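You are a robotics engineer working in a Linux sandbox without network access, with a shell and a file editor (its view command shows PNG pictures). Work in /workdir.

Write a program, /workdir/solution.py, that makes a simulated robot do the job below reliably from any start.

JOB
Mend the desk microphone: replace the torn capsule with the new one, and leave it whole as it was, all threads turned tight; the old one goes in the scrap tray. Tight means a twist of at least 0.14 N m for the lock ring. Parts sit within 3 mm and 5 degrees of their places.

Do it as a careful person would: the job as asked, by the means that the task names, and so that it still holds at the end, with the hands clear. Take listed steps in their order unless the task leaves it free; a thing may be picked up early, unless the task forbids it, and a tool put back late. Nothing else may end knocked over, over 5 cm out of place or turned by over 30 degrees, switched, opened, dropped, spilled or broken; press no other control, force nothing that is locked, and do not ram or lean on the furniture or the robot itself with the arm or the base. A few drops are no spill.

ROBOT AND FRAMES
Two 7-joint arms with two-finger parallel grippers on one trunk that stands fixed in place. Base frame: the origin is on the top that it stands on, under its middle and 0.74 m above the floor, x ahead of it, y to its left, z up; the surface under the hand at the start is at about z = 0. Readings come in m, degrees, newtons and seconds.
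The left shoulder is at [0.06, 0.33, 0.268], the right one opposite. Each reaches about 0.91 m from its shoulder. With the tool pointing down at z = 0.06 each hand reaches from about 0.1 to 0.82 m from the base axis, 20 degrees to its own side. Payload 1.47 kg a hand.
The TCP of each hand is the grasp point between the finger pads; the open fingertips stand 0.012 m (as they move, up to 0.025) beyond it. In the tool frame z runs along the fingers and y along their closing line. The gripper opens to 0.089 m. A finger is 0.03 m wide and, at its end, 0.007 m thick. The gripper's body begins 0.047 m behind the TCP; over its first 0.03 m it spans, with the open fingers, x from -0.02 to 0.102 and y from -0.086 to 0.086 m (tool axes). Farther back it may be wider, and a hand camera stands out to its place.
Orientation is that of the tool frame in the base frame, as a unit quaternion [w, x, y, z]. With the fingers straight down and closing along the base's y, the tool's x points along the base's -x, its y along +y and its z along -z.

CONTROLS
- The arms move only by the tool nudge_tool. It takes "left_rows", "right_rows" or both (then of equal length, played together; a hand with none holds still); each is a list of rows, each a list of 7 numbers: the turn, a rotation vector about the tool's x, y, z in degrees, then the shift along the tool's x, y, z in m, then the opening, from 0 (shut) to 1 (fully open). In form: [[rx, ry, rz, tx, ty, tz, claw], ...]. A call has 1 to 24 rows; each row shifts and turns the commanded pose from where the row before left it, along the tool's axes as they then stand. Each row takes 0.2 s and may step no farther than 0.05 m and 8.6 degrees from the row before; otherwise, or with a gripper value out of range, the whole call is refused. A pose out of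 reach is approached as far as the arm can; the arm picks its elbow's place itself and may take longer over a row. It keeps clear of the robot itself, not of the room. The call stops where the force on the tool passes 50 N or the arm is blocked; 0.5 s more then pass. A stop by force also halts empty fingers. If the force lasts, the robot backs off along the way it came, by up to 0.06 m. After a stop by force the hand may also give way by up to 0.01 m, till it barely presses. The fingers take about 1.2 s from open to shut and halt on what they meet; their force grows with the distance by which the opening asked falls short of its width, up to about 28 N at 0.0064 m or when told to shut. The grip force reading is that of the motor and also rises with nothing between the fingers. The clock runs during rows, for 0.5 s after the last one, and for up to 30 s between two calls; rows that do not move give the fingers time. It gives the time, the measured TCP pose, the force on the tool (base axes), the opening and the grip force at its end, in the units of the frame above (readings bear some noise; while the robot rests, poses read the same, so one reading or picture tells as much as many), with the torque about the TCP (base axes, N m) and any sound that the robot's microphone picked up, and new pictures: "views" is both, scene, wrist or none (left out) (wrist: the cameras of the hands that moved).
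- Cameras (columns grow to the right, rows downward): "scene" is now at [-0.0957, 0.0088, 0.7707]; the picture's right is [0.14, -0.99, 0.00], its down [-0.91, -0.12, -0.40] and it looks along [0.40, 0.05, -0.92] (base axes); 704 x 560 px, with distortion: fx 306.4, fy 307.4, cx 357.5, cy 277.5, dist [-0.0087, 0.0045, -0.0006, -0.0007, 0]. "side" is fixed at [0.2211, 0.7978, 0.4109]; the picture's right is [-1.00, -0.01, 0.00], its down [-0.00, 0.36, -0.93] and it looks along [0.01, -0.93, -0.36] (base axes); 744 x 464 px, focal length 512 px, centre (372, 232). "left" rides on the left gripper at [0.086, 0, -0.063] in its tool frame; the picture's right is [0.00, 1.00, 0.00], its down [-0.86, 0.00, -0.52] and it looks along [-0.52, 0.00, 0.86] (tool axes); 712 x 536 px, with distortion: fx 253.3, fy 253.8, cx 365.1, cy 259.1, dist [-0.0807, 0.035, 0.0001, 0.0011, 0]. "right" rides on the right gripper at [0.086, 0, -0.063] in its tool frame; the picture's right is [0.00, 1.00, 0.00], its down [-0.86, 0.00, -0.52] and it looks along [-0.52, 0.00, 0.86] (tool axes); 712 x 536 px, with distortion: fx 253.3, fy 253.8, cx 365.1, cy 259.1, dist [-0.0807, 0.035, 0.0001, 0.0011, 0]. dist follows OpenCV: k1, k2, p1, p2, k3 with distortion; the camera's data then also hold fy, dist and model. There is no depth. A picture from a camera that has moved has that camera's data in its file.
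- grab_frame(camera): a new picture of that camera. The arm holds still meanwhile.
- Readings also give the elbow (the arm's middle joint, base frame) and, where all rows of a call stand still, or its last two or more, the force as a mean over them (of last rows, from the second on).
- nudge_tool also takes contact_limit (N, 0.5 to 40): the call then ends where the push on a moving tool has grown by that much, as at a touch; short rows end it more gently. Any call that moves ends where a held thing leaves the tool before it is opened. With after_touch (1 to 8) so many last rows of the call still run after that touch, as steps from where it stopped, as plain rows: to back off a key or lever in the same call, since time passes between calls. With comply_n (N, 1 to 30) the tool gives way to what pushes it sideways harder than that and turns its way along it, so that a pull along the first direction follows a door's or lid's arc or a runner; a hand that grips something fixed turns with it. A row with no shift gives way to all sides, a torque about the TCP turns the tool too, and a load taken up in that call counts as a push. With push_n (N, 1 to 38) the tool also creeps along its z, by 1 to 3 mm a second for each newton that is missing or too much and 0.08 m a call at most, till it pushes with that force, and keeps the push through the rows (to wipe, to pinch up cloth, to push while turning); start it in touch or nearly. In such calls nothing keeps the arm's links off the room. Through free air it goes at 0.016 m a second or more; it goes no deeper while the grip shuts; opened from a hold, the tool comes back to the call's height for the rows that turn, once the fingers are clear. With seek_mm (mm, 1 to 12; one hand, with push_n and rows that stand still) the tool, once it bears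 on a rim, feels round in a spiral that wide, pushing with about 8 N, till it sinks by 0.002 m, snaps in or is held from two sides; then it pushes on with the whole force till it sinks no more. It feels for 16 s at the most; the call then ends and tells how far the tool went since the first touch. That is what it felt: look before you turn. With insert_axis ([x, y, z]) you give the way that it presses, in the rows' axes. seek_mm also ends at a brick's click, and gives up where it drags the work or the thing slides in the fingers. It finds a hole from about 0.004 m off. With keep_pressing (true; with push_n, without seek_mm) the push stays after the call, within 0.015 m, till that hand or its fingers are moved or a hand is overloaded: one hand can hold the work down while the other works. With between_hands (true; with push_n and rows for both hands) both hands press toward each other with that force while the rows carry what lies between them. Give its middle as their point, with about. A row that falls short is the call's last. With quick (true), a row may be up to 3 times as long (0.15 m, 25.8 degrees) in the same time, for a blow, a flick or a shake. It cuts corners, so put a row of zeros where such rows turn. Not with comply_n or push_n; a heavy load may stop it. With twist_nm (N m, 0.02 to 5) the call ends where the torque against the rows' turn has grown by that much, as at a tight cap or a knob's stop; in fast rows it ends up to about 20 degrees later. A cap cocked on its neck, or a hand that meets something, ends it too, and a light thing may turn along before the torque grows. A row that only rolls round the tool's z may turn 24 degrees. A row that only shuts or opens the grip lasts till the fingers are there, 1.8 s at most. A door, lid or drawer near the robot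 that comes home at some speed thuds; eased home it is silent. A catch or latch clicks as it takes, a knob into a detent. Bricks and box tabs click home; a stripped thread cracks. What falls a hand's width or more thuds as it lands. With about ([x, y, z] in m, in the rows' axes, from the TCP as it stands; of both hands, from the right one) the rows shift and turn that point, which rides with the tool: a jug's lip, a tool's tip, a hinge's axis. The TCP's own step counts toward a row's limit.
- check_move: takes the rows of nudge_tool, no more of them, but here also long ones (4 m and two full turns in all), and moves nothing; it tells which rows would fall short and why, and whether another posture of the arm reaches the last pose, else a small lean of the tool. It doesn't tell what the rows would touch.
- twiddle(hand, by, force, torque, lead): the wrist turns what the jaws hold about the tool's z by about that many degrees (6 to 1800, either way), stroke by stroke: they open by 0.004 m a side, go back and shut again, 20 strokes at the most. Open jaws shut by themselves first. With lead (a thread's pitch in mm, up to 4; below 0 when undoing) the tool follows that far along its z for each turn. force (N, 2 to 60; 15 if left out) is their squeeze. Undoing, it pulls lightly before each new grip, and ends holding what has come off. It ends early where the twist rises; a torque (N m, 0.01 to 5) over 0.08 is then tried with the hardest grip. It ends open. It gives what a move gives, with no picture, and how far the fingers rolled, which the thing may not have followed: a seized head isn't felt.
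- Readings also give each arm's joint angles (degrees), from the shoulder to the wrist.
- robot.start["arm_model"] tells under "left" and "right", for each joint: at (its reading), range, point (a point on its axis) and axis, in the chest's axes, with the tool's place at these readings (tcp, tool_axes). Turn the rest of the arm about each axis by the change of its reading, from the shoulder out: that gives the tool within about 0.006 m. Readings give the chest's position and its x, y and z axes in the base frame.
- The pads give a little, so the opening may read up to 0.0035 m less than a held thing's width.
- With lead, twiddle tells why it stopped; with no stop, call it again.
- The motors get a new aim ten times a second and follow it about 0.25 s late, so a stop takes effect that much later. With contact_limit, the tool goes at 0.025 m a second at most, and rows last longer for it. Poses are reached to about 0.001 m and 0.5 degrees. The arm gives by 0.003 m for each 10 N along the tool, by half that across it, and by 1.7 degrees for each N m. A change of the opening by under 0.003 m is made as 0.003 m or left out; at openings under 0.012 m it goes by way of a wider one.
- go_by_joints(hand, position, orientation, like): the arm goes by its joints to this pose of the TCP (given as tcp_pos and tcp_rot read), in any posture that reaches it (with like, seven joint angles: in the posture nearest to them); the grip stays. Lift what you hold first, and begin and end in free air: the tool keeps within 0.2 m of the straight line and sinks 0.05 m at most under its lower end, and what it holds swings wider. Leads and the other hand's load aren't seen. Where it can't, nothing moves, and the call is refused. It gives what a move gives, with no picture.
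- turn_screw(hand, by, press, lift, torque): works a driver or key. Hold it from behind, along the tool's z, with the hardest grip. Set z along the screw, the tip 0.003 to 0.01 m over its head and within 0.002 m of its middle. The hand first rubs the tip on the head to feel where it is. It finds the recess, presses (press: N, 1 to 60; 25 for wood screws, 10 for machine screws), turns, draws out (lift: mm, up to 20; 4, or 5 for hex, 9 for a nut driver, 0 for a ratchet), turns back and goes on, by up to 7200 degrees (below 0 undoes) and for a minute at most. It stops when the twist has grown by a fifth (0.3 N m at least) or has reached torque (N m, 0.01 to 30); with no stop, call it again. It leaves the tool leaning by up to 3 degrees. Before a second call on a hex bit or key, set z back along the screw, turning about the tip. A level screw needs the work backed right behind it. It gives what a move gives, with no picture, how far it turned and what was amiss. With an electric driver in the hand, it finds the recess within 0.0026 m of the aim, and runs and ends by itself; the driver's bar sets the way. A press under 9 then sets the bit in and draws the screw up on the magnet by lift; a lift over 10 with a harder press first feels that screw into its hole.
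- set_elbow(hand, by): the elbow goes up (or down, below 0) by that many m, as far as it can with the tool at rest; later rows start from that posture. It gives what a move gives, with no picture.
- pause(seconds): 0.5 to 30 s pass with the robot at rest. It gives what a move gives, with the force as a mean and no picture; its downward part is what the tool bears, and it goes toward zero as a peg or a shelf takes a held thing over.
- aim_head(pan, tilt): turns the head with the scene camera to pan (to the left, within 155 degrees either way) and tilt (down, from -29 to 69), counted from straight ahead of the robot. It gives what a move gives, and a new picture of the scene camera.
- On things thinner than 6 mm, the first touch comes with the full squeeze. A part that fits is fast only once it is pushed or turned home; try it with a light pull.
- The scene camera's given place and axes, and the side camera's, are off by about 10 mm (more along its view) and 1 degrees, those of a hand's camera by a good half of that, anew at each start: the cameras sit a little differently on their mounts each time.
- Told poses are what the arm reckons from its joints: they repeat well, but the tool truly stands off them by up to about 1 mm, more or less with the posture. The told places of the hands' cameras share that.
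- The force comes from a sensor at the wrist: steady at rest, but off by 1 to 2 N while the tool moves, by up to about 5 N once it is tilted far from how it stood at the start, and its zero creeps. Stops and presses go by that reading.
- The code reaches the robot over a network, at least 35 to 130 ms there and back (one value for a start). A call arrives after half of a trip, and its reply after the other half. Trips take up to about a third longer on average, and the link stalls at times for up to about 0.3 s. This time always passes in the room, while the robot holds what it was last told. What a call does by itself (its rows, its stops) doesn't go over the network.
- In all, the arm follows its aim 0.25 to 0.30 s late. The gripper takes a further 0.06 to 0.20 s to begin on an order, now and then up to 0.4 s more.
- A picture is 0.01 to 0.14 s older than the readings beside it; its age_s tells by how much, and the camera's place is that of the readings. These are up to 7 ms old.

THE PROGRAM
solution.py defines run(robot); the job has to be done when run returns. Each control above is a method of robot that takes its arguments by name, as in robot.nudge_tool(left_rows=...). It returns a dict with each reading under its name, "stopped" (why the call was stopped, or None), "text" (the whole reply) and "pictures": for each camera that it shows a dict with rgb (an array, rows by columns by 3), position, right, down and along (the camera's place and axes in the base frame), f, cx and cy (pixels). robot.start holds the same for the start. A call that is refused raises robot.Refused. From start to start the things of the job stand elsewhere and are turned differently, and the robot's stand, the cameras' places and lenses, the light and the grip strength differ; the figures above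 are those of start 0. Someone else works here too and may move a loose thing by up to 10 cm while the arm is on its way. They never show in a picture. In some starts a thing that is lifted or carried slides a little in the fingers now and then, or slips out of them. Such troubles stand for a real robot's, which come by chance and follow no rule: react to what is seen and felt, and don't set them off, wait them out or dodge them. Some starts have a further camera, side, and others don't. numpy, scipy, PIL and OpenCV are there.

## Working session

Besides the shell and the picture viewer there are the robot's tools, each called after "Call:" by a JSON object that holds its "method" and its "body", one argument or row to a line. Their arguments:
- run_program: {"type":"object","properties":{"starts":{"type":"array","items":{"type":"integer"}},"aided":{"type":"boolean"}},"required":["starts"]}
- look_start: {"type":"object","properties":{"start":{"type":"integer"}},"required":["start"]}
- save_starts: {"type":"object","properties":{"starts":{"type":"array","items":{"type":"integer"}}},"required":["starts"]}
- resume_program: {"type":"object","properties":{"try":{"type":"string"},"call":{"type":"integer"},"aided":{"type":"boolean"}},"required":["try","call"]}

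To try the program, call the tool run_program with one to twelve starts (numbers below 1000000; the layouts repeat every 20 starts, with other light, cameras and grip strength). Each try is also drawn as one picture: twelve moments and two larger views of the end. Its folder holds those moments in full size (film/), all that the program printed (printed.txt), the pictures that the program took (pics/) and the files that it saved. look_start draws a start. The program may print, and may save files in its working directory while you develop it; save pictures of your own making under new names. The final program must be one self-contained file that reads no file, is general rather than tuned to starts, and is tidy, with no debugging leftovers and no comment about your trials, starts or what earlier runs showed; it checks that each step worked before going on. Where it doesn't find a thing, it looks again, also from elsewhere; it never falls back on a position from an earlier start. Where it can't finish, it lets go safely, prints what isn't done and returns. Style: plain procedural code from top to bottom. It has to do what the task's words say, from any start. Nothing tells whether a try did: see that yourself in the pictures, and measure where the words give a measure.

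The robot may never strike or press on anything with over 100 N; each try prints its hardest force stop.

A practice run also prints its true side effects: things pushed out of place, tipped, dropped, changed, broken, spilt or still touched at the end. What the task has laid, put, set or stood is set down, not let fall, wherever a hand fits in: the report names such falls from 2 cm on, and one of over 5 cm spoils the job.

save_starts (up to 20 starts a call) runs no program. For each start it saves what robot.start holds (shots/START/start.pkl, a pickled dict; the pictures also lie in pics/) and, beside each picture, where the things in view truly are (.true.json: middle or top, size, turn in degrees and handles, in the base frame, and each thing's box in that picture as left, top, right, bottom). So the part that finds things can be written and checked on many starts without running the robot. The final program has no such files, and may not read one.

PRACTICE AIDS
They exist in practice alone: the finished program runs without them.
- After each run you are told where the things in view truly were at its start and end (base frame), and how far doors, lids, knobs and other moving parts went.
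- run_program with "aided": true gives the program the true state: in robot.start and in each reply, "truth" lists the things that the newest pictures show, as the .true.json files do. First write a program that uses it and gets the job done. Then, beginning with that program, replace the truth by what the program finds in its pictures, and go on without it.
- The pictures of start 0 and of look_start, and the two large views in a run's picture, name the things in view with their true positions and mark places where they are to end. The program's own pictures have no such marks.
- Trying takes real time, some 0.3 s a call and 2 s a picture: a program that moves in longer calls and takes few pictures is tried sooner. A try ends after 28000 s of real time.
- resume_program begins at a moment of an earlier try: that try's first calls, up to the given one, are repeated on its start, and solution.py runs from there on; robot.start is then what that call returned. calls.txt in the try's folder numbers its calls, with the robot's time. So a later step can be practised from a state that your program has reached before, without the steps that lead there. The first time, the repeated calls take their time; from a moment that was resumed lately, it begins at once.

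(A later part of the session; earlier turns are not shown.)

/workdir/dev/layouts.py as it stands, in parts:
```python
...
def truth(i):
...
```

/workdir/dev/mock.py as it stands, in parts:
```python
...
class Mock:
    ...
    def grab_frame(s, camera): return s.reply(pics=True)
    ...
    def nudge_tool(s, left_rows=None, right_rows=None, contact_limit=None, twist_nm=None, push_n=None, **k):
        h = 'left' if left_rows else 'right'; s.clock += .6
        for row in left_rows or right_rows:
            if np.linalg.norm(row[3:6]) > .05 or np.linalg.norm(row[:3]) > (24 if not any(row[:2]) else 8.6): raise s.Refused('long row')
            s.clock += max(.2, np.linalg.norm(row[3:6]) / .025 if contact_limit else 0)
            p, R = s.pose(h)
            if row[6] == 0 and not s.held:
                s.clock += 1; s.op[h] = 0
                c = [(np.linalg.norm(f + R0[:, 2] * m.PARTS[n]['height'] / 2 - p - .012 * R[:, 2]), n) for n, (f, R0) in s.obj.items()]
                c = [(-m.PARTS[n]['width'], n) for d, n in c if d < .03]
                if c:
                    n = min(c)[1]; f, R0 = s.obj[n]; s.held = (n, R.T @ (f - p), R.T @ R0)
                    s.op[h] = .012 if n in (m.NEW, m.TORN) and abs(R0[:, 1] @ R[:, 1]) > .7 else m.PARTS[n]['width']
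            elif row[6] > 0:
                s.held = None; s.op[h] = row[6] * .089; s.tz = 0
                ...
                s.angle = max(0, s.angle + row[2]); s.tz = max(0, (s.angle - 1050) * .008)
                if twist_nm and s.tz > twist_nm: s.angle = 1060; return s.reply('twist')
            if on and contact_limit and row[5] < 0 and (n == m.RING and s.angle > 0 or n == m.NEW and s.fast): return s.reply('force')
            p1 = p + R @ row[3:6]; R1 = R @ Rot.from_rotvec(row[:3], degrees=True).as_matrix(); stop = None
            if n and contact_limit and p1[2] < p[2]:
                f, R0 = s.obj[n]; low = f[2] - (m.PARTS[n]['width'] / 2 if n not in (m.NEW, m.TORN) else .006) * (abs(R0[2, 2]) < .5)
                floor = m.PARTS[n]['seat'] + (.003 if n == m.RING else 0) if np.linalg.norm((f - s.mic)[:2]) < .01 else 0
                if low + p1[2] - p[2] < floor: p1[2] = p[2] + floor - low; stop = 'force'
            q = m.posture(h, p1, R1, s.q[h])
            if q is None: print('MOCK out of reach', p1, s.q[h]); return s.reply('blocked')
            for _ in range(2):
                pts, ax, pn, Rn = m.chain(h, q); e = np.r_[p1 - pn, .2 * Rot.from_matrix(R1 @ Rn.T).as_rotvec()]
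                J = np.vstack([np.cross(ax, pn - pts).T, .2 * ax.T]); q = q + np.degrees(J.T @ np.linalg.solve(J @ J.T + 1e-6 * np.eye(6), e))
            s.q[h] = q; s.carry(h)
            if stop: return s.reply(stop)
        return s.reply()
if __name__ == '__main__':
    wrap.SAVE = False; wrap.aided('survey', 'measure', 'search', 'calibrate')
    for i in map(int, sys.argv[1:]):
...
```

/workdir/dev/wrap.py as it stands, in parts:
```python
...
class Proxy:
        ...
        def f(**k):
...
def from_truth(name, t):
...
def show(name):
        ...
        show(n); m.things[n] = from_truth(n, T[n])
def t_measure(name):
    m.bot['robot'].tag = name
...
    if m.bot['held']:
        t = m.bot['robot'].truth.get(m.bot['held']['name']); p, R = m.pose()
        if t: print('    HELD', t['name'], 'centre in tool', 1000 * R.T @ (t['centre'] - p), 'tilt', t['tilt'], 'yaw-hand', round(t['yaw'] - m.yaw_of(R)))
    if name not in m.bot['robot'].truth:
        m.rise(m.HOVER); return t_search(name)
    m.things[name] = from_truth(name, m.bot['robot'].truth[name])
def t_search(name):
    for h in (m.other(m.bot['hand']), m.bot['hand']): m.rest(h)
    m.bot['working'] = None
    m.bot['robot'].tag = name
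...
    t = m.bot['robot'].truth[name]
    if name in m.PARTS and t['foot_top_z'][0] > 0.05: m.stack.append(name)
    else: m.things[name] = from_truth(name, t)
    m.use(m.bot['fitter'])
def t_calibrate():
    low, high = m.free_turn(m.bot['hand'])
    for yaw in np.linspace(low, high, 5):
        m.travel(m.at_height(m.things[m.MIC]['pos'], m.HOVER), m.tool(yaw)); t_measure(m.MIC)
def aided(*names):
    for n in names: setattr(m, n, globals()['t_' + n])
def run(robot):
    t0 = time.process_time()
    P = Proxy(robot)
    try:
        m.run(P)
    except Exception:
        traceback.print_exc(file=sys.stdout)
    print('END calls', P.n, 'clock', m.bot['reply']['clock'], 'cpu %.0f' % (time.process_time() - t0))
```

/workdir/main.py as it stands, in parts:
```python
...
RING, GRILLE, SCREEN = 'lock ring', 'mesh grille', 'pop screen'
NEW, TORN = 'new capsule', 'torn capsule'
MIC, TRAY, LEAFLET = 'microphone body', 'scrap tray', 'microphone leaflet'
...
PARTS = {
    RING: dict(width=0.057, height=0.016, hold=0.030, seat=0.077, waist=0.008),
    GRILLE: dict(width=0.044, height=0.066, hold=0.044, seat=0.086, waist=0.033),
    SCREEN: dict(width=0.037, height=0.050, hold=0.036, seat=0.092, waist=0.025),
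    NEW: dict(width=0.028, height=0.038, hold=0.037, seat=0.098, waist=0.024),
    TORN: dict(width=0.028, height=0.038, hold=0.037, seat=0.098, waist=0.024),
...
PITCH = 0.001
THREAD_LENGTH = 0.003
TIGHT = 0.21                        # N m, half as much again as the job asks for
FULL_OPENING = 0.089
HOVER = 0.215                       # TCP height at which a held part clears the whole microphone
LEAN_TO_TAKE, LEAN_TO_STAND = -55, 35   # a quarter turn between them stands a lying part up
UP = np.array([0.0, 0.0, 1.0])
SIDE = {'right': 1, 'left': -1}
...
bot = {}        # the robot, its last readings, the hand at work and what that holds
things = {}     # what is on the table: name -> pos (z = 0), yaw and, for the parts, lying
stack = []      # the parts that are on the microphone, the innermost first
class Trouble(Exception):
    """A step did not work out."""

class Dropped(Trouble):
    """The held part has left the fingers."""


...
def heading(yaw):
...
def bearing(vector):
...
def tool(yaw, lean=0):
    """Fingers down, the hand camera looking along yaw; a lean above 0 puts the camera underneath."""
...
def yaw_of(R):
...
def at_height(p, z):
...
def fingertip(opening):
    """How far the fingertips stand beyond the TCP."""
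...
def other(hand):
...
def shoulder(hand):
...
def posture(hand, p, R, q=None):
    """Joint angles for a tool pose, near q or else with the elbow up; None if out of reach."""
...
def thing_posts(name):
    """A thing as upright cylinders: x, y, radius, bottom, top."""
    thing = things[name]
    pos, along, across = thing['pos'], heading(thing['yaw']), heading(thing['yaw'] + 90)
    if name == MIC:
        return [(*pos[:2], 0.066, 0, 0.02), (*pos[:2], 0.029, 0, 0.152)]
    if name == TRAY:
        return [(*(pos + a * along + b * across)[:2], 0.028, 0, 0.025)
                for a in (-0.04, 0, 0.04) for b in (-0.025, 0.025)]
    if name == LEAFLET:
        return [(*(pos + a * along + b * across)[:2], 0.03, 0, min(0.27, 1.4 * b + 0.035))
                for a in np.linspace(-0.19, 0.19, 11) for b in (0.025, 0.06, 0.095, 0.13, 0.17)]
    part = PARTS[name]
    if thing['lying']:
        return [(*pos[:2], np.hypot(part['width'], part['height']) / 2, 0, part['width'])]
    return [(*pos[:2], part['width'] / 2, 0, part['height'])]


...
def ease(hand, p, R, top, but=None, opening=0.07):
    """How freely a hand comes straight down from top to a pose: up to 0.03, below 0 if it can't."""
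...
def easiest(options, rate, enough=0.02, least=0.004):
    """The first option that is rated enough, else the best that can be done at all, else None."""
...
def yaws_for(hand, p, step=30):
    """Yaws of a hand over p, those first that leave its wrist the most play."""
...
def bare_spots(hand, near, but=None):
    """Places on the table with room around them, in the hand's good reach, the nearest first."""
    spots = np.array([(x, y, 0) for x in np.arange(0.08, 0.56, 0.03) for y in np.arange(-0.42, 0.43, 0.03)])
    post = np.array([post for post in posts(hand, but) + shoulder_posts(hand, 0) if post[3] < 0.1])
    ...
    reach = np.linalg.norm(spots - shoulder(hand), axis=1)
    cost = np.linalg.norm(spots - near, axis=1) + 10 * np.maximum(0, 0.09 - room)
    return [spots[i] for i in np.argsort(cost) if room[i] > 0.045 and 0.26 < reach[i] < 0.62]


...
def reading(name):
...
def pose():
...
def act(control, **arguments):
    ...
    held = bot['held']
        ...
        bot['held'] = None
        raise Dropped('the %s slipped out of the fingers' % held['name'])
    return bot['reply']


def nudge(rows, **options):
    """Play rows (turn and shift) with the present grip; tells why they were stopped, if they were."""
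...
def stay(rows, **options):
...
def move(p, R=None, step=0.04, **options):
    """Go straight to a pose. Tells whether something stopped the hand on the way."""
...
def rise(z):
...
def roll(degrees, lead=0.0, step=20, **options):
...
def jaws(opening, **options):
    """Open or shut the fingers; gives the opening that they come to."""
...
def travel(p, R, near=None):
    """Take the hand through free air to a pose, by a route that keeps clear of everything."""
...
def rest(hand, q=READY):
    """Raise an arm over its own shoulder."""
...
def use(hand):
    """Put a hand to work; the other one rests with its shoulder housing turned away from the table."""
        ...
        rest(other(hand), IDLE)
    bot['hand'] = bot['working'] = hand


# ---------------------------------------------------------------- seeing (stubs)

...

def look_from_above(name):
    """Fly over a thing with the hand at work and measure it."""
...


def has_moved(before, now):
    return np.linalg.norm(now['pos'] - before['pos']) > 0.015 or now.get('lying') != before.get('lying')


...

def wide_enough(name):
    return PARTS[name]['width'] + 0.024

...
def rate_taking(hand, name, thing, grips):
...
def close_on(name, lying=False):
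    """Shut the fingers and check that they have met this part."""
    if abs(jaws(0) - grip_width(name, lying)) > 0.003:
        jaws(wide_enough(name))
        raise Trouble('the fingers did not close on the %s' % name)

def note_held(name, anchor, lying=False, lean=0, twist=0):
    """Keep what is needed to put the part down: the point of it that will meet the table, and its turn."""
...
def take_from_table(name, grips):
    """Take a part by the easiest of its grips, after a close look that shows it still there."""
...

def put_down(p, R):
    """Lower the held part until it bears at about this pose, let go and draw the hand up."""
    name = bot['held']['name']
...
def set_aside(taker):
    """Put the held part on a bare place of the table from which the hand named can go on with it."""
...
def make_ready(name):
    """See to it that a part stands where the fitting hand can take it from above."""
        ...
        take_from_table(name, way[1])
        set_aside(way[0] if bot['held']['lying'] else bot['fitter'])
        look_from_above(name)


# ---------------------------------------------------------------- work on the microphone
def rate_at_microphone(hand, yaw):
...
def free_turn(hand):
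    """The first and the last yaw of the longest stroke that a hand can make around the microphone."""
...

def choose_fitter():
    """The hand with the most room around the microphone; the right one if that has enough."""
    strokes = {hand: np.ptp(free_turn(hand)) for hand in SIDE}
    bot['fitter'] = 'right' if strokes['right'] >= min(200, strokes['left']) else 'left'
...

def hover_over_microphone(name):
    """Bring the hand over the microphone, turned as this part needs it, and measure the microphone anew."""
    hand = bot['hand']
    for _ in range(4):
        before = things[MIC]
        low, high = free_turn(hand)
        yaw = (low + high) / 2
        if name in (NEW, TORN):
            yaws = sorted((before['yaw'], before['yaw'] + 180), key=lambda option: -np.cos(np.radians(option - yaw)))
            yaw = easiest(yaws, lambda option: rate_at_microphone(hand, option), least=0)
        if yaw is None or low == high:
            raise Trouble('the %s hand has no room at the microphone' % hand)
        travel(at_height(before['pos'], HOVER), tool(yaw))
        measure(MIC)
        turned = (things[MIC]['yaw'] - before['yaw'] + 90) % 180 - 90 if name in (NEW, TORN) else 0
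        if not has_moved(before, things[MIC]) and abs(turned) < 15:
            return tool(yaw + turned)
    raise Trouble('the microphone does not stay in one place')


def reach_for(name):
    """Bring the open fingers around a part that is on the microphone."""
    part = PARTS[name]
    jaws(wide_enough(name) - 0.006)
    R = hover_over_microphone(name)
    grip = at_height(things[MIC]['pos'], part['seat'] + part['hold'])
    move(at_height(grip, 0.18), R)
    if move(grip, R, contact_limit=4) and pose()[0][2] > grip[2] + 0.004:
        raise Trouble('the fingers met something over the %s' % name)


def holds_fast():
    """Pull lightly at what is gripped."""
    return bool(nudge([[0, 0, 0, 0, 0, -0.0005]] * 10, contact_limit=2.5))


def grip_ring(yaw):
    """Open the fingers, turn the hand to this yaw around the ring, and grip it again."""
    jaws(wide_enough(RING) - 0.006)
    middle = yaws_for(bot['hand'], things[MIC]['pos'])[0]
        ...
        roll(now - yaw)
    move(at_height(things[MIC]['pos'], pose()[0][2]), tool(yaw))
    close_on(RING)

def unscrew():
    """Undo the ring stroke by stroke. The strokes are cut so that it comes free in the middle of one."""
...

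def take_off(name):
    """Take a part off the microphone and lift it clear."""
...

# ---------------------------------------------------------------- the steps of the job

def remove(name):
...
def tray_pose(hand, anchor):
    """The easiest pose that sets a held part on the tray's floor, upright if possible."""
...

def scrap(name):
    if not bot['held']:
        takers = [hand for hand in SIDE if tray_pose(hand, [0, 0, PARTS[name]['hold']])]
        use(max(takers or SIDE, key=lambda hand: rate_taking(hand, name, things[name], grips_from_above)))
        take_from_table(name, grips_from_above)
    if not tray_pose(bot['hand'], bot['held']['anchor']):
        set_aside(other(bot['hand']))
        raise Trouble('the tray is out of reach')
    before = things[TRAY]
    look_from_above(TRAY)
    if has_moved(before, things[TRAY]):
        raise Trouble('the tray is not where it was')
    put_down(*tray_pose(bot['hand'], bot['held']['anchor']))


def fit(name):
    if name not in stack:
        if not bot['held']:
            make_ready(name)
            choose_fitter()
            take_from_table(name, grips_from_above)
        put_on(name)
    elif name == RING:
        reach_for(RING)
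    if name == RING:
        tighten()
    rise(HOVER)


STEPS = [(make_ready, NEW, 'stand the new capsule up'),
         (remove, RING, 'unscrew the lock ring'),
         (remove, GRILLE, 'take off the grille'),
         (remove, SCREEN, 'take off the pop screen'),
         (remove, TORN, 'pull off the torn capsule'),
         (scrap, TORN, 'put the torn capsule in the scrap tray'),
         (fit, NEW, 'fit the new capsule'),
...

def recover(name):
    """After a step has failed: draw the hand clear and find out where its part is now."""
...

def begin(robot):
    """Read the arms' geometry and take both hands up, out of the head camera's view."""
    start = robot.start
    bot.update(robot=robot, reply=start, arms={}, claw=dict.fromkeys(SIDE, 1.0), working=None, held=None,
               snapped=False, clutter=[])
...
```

View /workdir/my/a.png

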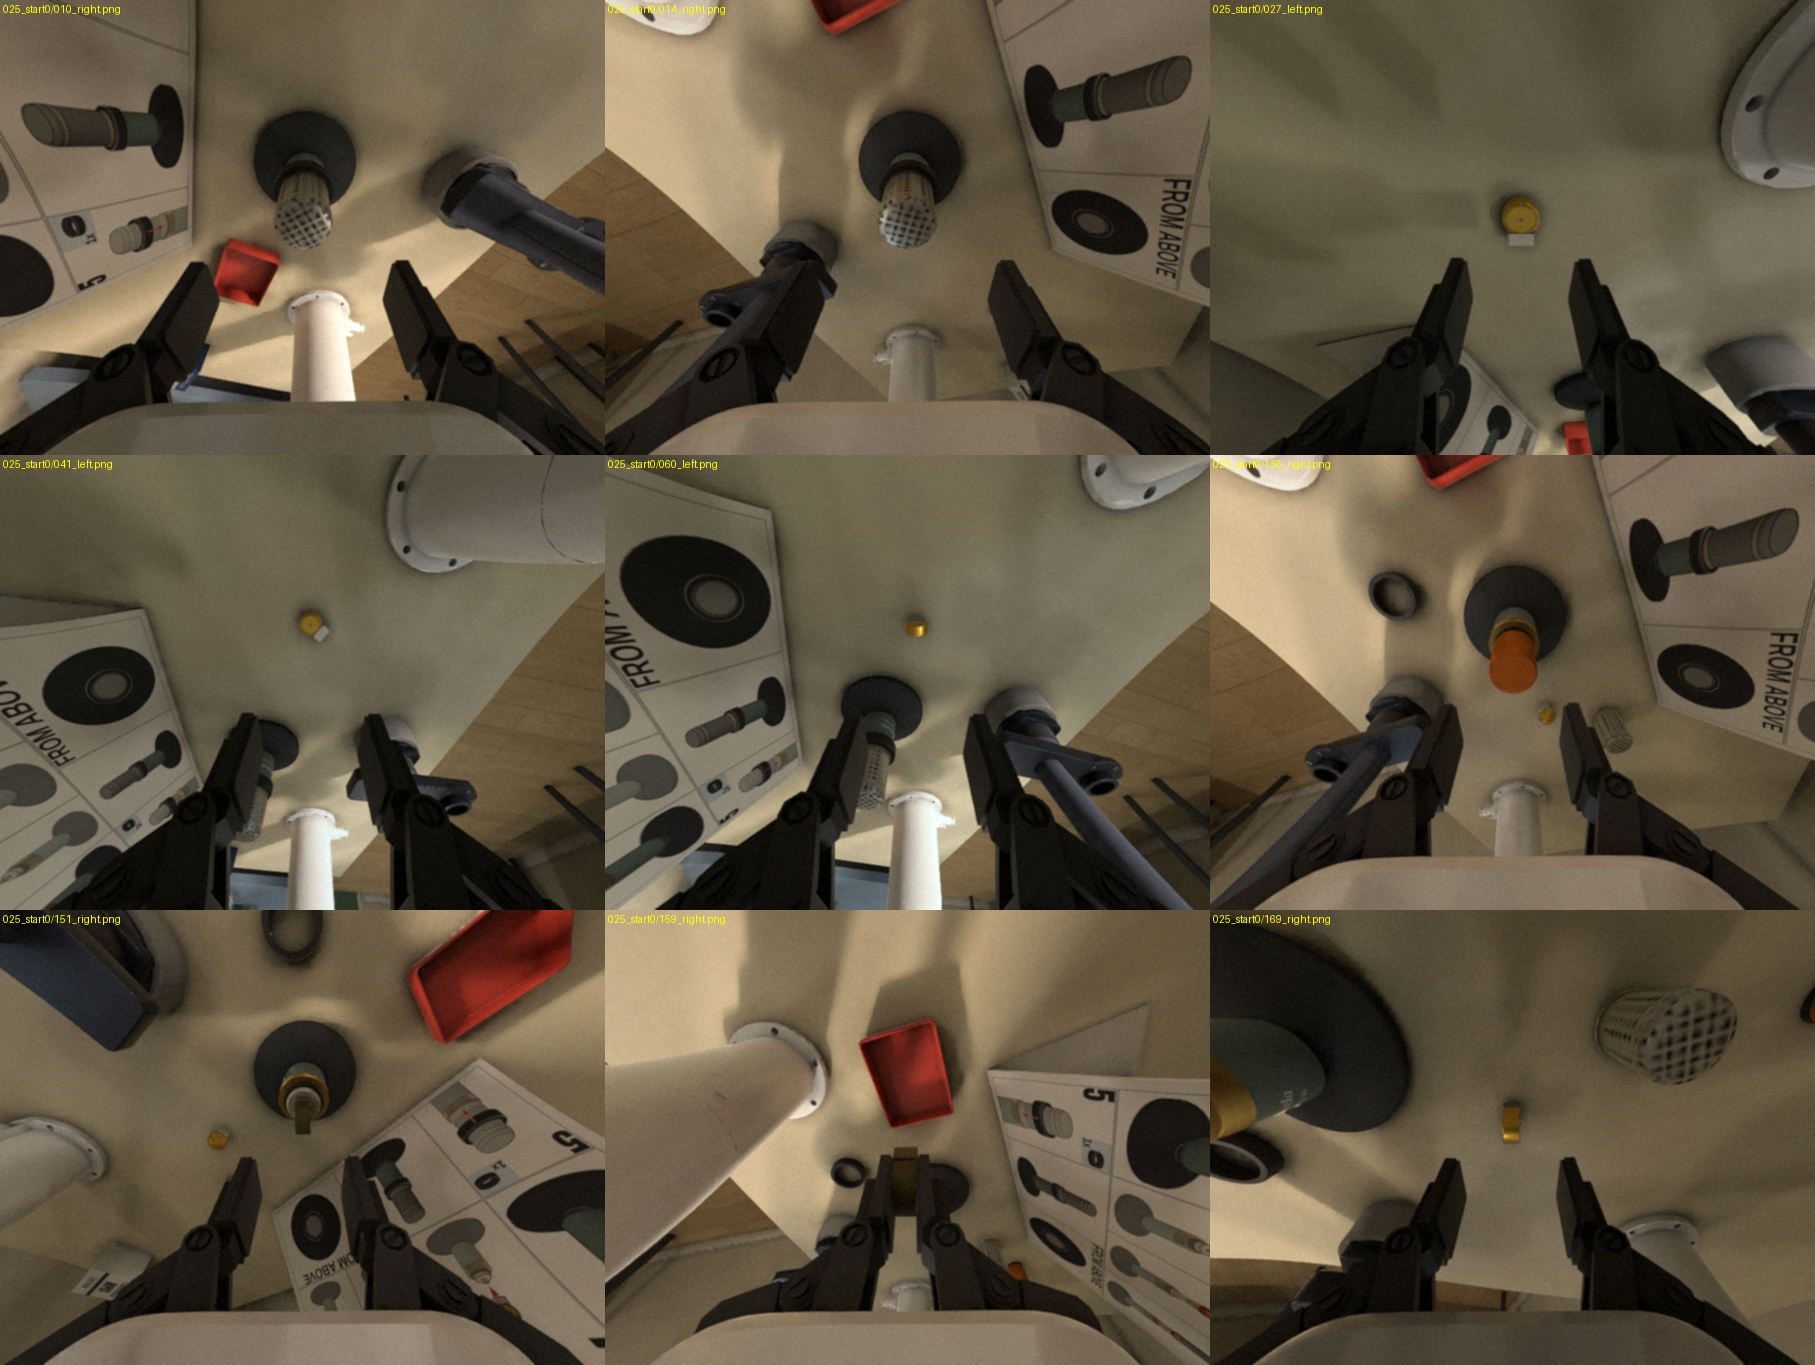

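View /workdir/my/b.png

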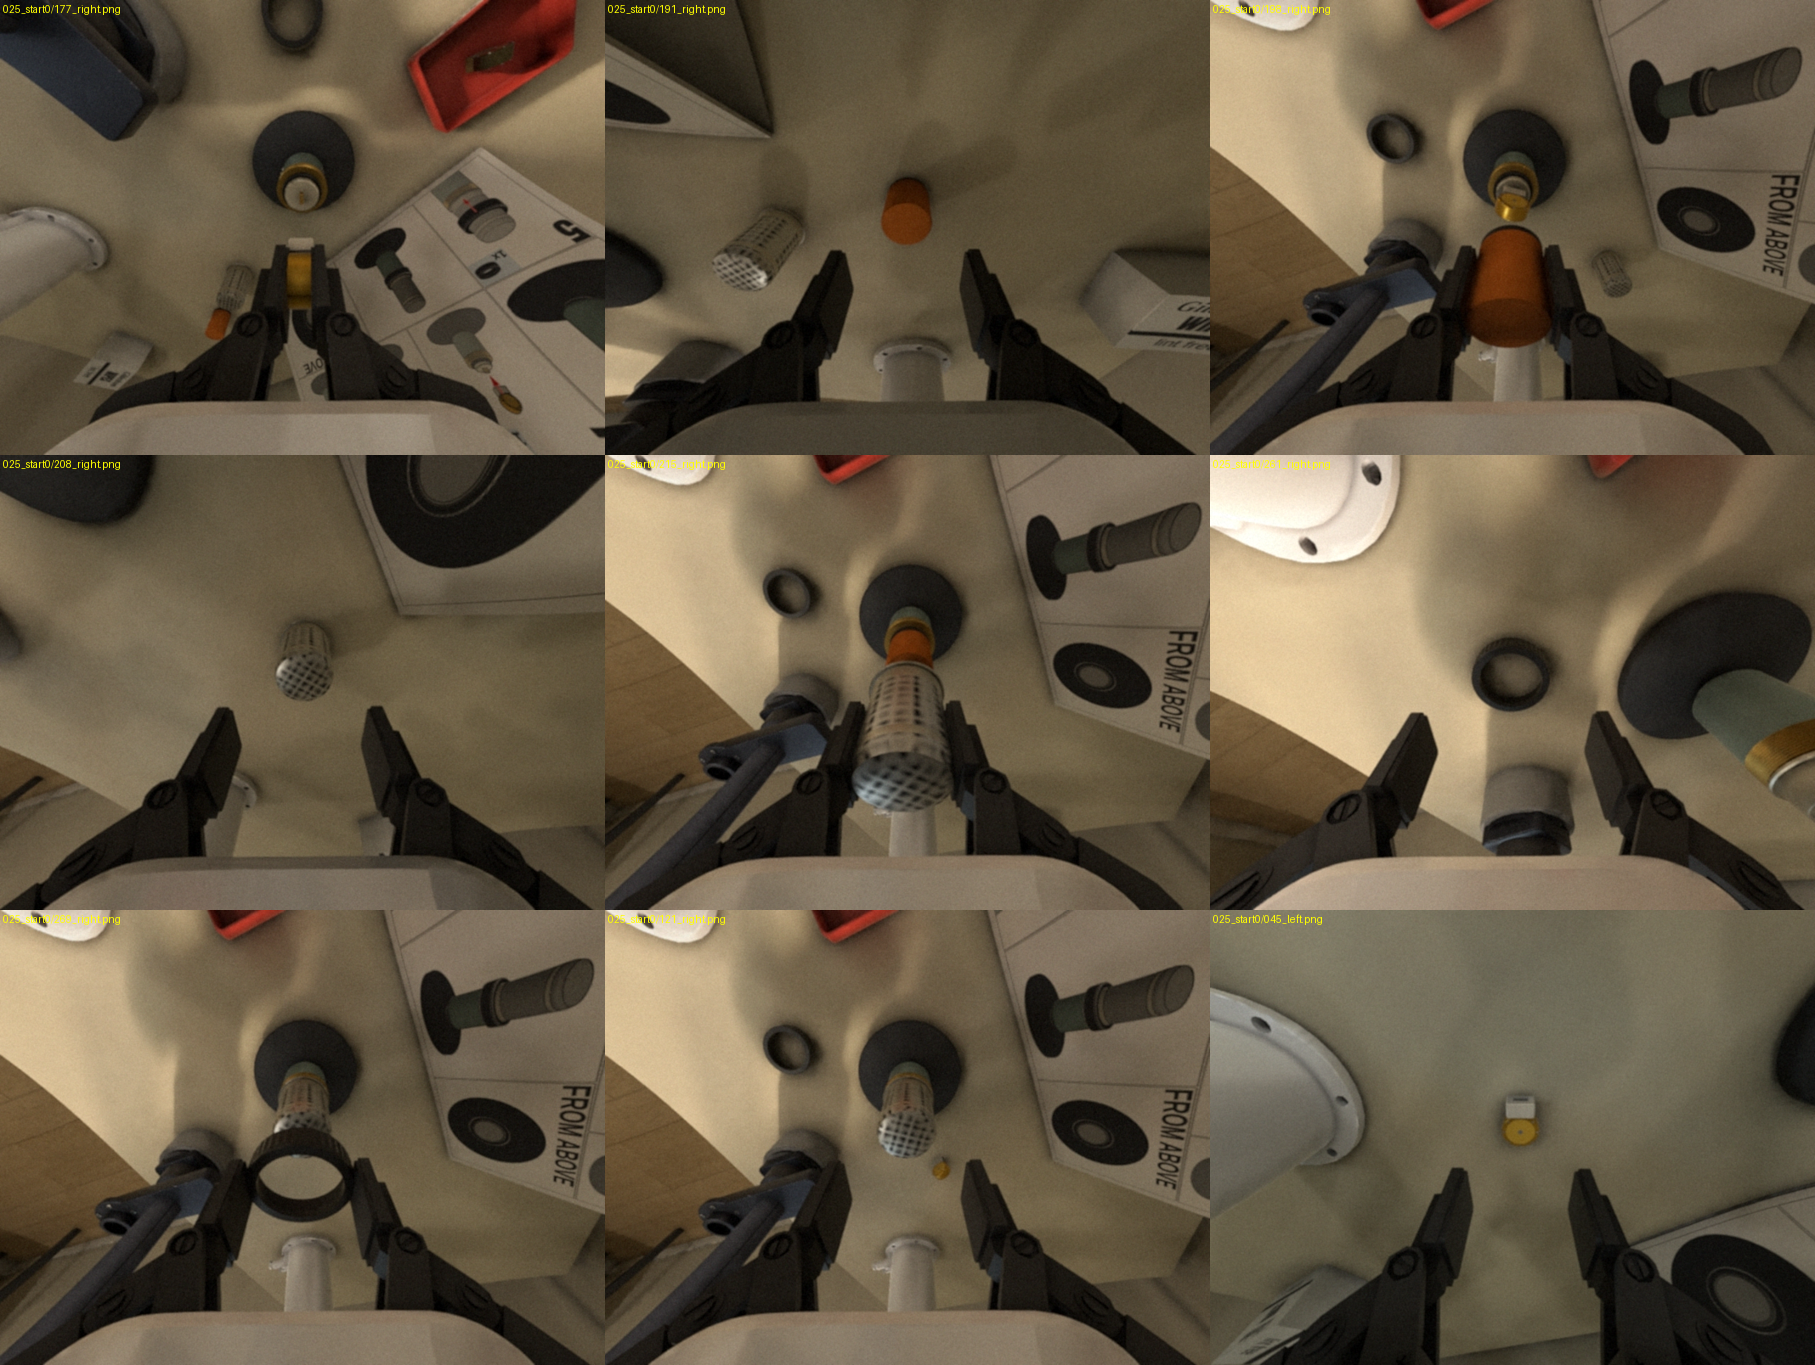

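```bash
cd /workdir && python3 - <<'E'
s=open('main.py').read()
def cut(s,a,b,new):
    i=s.index(a); j=s.index(b,i); return s[:i]+new+s[j:]
s=s.replace('''class Dropped(Trouble):
    """The held part has left the fingers."""''','''class Lost(Trouble):
    """A thing is not where it was taken to be."""

    def __init__(self, name, why):
        super().__init__(why)
        self.name = name''')
s=s.replace("raise Dropped('the %s slipped out of the fingers' % held['name'])","raise Lost(held['name'], 'the %s slipped out of the fingers' % held['name'])")
s=s.replace('''    bot['hand'] = bot['working'] = hand
''','''    bot['hand'] = bot['working'] = hand
    if hand not in bot['mounts']:
        calibrate()
''')
s=s.replace('''    cost = np.linalg.norm(spots - near, axis=1) + 10 * np.maximum(0, 0.09 - room)
''','''    cost = np.linalg.norm(spots - near, axis=1) + 10 * np.maximum(0, 0.07 - room) + np.maximum(0, 0.2 - spots[:, 0])
''')
s=cut(s,'def look_from_above(name):','def has_moved','''def fly_over(pos, height=HOVER, yaws=None):
    """Take the hand at work to where its camera has a good view of a place on the table."""
    hand = bot['hand']
    outward = heading(bearing(pos - shoulder(hand)))
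    views = ((at_height(pos + aside * outward, height), tool(yaw))
             for aside in (0, -0.06, 0.06, -0.12, 0.12) for yaw in yaws or yaws_for(hand, pos))
    view = easiest(views, lambda view: ease(hand, *view, height), enough=0.012)
    if view is None:
        raise Trouble('the %s hand finds no place to look from' % hand)
    travel(*view)


def look_at(name):
    fly_over(things[name]['pos'])
    measure(name)


''')
s=s.replace('look_from_above(','look_at(')
s=s.replace('''        jaws(wide_enough(name))
        raise Trouble('the fingers did not close on the %s' % name)''','''        jaws(wide_enough(name))
        raise Lost(name, 'the fingers did not close on the %s' % name)''')
s=s.replace('''        set_aside(way[0] if bot['held']['lying'] else bot['fitter'])
        look_at(name)
''','''        set_aside(way[0] if bot['held']['lying'] else bot['fitter'])
        if way[1] is leaning_grips:
            look_at(name)
''')
s=s.replace("def put_down(p, R):\n    \"\"\"Lower the held part until it bears at about this pose, let go and draw the hand up.\"\"\"","def put_down(p, R):\n    \"\"\"Lower the held part until it bears at about this pose, let go and draw the hand up.\"\"\"")
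s=cut(s,'def hover_over_microphone(name):','def holds_fast():','''def hover_over_microphone(name):
    """Bring the hand over the microphone, turned as this part needs it, and measure the microphone anew."""
    hand, before = bot['hand'], things[MIC]
    low, high = free_turn(hand)
    yaw = (low + high) / 2
    if name in (NEW, TORN) and before['yaw'] is not None:
        yaws = sorted((before['yaw'], before['yaw'] + 180), key=lambda option: -np.cos(np.radians(option - yaw)))
        yaw = easiest(yaws, lambda option: rate_at_microphone(hand, option), least=0)
    if yaw is None or low == high:
        raise Trouble('the %s hand has no room at the microphone' % hand)
    travel(at_height(before['pos'], HOVER), tool(yaw))
    measure(MIC)
    if has_moved(before, things[MIC]):
        things[MIC]['yaw'] = None
        raise Trouble('the microphone is not where it was')
    if name in (NEW, TORN):
        move(at_height(things[MIC]['pos'], CLOSE), tool(yaw))
        measure_blade()
        turn = (things[MIC]['yaw'] - yaw + 90) % 180 - 90
        if abs(turn) > 15:
            return hover_over_microphone(name)
        yaw += turn
    return tool(yaw)


def reach_for(name):
    """Bring the open fingers around a part that is on the microphone."""
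    part = PARTS[name]
    jaws(wide_enough(name))
    R = hover_over_microphone(name)
    grip = at_height(things[MIC]['pos'], part['seat'] + part['hold'])
    move(at_height(grip, CLOSE), R)
    if move(grip, R, contact_limit=4) and pose()[0][2] > grip[2] + 0.012:
        raise Trouble('the fingers met something over the %s' % name)


''')
s=s.replace("wide_enough(RING) - 0.006","wide_enough(RING)").replace("wide_enough(name) - 0.006","wide_enough(name)").replace("return PARTS[name]['width'] + 0.024","return PARTS[name]['width'] + 0.02")
s=s.replace("""    move(at_height(things[MIC]['pos'], pose()[0][2]), tool(yaw))
""","""    move(at_height(things[MIC]['pos'], PARTS[RING]['seat'] + PARTS[RING]['hold'] + THREAD_LENGTH / 2), tool(yaw))
""")
s=s.replace("LEAN_TO_TAKE, LEAN","CLOSE = 0.175                       # TCP height for a close look at the capsule's seat\nLEAN_TO_TAKE, LEAN",1)
s=cut(s,'def take_off(name):','# ---------------------------------------------------------------- the steps','''def pull_capsule():
    """Let the hand settle on the capsule's faces, then pull with less than the microphone weighs."""
    stay(6, comply_n=1)
    things[MIC]['yaw'] = yaw_of(pose()[1])
    if nudge([[0, 0, 0, 0, 0, -0.001]] * 20, contact_limit=21):
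        raise Trouble('the capsule does not come off')


def take_off(name):
    """Take a part off the microphone and lift it clear."""
    reach_for(name)
    if name == RING:
        unscrew()
    else:
        close_on(name)
    if name in (NEW, TORN):
        pull_capsule()
    note_held(name, pose()[0] - PARTS[name]['hold'] * UP)
    stack.remove(name)
    if move(at_height(pose()[0], HOVER), contact_limit=10):
        raise Trouble('the %s is caught on the microphone' % name)


def feel_way_in(seated):
    """While the TCP is over this height, feel round for the way down, for as long as that gains depth."""
    for _ in range(4):
        height = pose()[0][2]
        if height < seated + 0.002:
            return
        stay(3, push_n=7, seek_mm=4)
        if pose()[0][2] > height - 0.0015:
            stay(4, push_n=1, comply_n=1)
            return


def press_home():
    """Push the capsule onto its blade, harder each time, until it snaps in; then try it with a pull."""
    for force in (12, 20, 28, 34, 38):
        if bot['snapped']:
            break
        stay(12, push_n=force, comply_n=2)
    stay(8, push_n=1, comply_n=1)
    if not holds_fast():
        raise Trouble('the new capsule has not gone home')


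def put_on(name):
    """Lower the held part onto its seat and let go. It may hang a little lower in the fingers than it was taken."""
    R = hover_over_microphone(name)
    seat = PARTS[name]['seat'] + {RING: THREAD_LENGTH, NEW: 0.002}.get(name, 0)
    p = at_height(things[MIC]['pos'], seat) - R @ bot['held']['anchor']
    bot['snapped'] = False
    move(at_height(p, pose()[0][2] - 0.005), R)
    move(p - 0.008 * UP, R, contact_limit=2)
    feel_way_in(p[2])
    if pose()[0][2] > p[2] + (0.004 if name == NEW else 0.012):
        raise Trouble('the %s does not go onto its seat' % name)
    if name == NEW:
        press_home()
    bot['held'] = None
    stack.append(name)
    jaws(wide_enough(name))


def is_seated(name):
    """Feel with the shut fingertips whether the part's top is at its proper height."""
    top = PARTS[name]['seat'] + PARTS[name]['height'] + fingertip(0)
    move(at_height(things[MIC]['pos'], top + 0.02))
    jaws(0)
    move(at_height(things[MIC]['pos'], top - 0.006), step=0.003, contact_limit=2)
    return abs(pose()[0][2] - top) < 0.0025


def tighten():
    """Run the ring down its thread, then draw it up in small steps until the twist is right."""
    low, high = free_turn(bot['hand'])
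    caught = False
    for _ in range(int(720 * THREAD_LENGTH / PITCH / (high - low)) + 1):
        grip_ring(high)
        if roll(high - low, PITCH, step=12, twist_nm=0.12):
            break
        caught = caught or holds_fast()
        if not caught:
            feel_way_in(0)
    grip_ring(high)
    for _ in range(20):
        roll(2)
        if reading('wrist_torque')[2] >= TIGHT:
            jaws(wide_enough(RING))
            return
    raise Trouble('the lock ring does not get tight')


''')
s=cut(s,'def scrap(name):','STEPS = [','''def scrap(name):
    if not bot['held']:
        takers = [hand for hand in SIDE if tray_pose(hand, [0, 0, PARTS[name]['hold']])]
        use(max(takers or SIDE, key=lambda hand: rate_taking(hand, name, things[name], grips_from_above)))
        take_from_table(name, grips_from_above)
    before = things[TRAY]
    if tray_pose(bot['hand'], bot['held']['anchor']):
        look_at(TRAY)
    if has_moved(before, things[TRAY]):
        look_at(TRAY)
    target = tray_pose(bot['hand'], bot['held']['anchor'])
    if target is None:
        set_aside(other(bot['hand']))
        raise Trouble('the tray is out of reach')
    put_down(*target)
    look_at(TRAY)


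def fit(name):
    if name not in stack:
        make_ready(name)
        choose_fitter()
        take_from_table(name, grips_from_above)
        put_on(name)
    elif name == RING:
        reach_for(RING)
    if name == RING:
        tighten()
    elif not is_seated(name):
        take_off(name)
        raise Trouble('the %s did not sit right' % name)
    rise(HOVER)


''')
s=cut(s,'def recover(name):','def begin(robot):','''def recover(trouble):
    """After a step has failed: draw the hand clear, put down what it holds, and find what is lost."""
    if not bot['held']:
        jaws(min(FULL_OPENING, float(reading('opening')) + 0.02))
    rise(HOVER)
    if bot['held']:
        set_aside(bot['fitter'])
    if isinstance(trouble, Lost):
        search(trouble.name)


''')
s=s.replace("recover(name)","recover(trouble)").replace("    choose_fitter()\n    calibrate()\n","    choose_fitter()\n").replace("arms={}, claw","arms={}, mounts={}, claw")
s=s.replace("""    pos, along, across = thing['pos'], heading(thing['yaw']), heading(thing['yaw'] + 90)
    if name == MIC:
        return [(*pos[:2], 0.066, 0, 0.02), (*pos[:2], 0.029, 0, 0.152)]
""","""    pos = thing['pos']
    if name == MIC:
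        return [(*pos[:2], 0.066, 0, 0.02), (*pos[:2], 0.029, 0, 0.152)]
    along, across = heading(thing['yaw']), heading(thing['yaw'] + 90)
""")
open('main.py','w').write(s)

s=open('dev/wrap.py').read()
s=cut(s,'def t_measure(name):','def aided(','''def t_measure(name):
    m.bot['robot'].tag = name
    m.bot['robot'].grab_frame(camera=m.bot['hand']); show(name)
    if m.bot['held']:
        t = m.bot['robot'].truth.get(m.bot['held']['name']); p, R = m.pose()
        if t: print('    HELD', t['name'], 'centre in tool', 1000 * R.T @ (t['centre'] - p), 'tilt', t['tilt'], 'yaw-hand', round(t['yaw'] - m.yaw_of(R)))
    if name not in m.bot['robot'].truth:
        raise m.Lost(name, 'not seen')
    new = from_truth(name, m.bot['robot'].truth[name])
    if name == m.MIC: new['yaw'] = m.things[name]['yaw']
    m.things[name] = new
def t_measure_blade():
    m.bot['robot'].tag = 'blade'
    m.bot['robot'].grab_frame(camera=m.bot['hand']); show(m.MIC)
    m.things[m.MIC]['yaw'] = m.bot['robot'].truth[m.MIC]['yaw'] + (np.random.choice([-5, 5]) if m.TORN in m.stack else 0)
def t_search(name):
    m.bot['robot'].tag = 'search ' + name
    m.bot['robot'].grab_frame(camera=m.bot['hand']); show(name)
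    for h in (m.bot['hand'], m.other(m.bot['hand'])): m.rest(h)
    m.bot['working'] = None
    m.bot['robot'].grab_frame(camera='scene'); show(name)
    t = m.bot['robot'].truth.get(name)
    if name in m.stack: m.stack.remove(name)
    if name in m.PARTS and (t is None or t['foot_top_z'][0] > 0.05): m.stack.append(name)
    else: m.things[name] = from_truth(name, t)
    m.use(m.bot['fitter'])
def t_calibrate():
    hand = m.bot['hand']; m.bot['mounts'][hand] = 0
    middle = m.yaws_for(hand, m.things[m.MIC]['pos'])[0]
    for turn, height in ((-120, .3), (-120, m.HOVER), (0, m.HOVER), (0, .3), (120, .3), (120, m.HOVER)):
        m.fly_over(m.things[m.MIC]['pos'], height, [middle + turn + d for d in (0, -25, 25, -50, 50)]); t_measure(m.MIC)
def pull_capsule():
    m.stay(6, comply_n=1)
    m.things[m.MIC]['yaw'] = m.yaw_of(m.pose()[1])
    for limit in (7, 11, 15, 18, 21):
        if not m.nudge([[0, 0, 0, 0, 0, -0.001]] * 16, contact_limit=limit): print('PULL below', limit); return
    raise m.Trouble('the capsule does not come off')
''')
open('dev/wrap.py','w').write(s)
s=open('dev/mock.py').read()
s=s.replace("'search', 'calibrate')","'search', 'calibrate', 'measure_blade')")
s=s.replace("""            q = m.posture(h, p1, R1, s.q[h])""","""            if not n and contact_limit and s.op[h] == 0:
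                top = max(f[2] + m.PARTS[k]['height'] for k, (f, _) in s.obj.items()) + m.fingertip(0)
                if p1[2] < top: p1[2] = top; stop = 'force'
            q = m.posture(h, p1, R1, s.q[h])""").replace("if row[6] == 0 and not s.held:","if row[6] == 0 and not s.held and s.op[h] > 0:")
open('dev/mock.py','w').write(s)
E
cat > solution.py <<'E'
import sys
sys.path.insert(0, '/workdir/dev')
import wrap
wrap.aided('survey', 'measure', 'search', 'calibrate', 'measure_blade')
wrap.m.pull_capsule = wrap.pull_capsule
run = wrap.run
E
(python3 dev/mock.py 0 1 2 3 4 5 6 7 8 9 > /tmp/a.txt &  python3 dev/mock.py 10 11 12 13 14 15 16 17 18 19 > /tmp/b.txt; wait); cat /tmp/a.txt /tmp/b.txt | cut -c1-200
```

```text
0 right The microphone is mended.
   END calls 268 clock 400.4332003007045 cpu 5
1 right The microphone is mended.
   END calls 254 clock 380.9554004223912 cpu 4
2 right The microphone is mended.
   END calls 264 clock 392.433198381573 cpu 3
3 right The microphone is mended.
   END calls 261 clock 384.4326217208282 cpu 4
4 right The microphone is mended.
   END calls 243 clock 362.43318855450724 cpu 2
5 right The microphone is mended.
   END calls 253 clock 379.9306159820832 cpu 4
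6 right The microphone is mended.
   END calls 258 clock 380.2323073669046 cpu 4
7 right The microphone is mended.
   END calls 253 clock 378.14108800253643 cpu 3
8 right The microphone is mended.
   END calls 321 clock 443.24837492133594 cpu 3
9 right The microphone is mended.
   END calls 255 clock 382.7530962393311 cpu 3
10 left The microphone is mended.
   END calls 246 clock 368.233238275377 cpu 4
11 right The microphone is mended.
   END calls 246 clock 367.03320369639255 cpu 3
12 right The microphone is mended.
   END calls 338 clock 458.65021859661925 cpu 3
13 right The microphone is mended.
   END calls 249 clock 372.35315049209595 cpu 3
14 right The microphone is mended.
   END calls 236 clock 357.73150158985834 cpu 3
15 right The microphone is mended.
   END calls 263 clock 391.2428644743541 cpu 3
16 right The microphone is mended.
   END calls 264 clock 391.03420569542243 cpu 3
17 right The microphone is mended.
   END calls 232 clock 350.5549261165408 cpu 3
18 right The microphone is mended.
   END calls 245 clock 365.23321470103957 cpu 3
19 right The microphone is mended.
   END calls 265 clock 392.83527339139505 cpu 3
```

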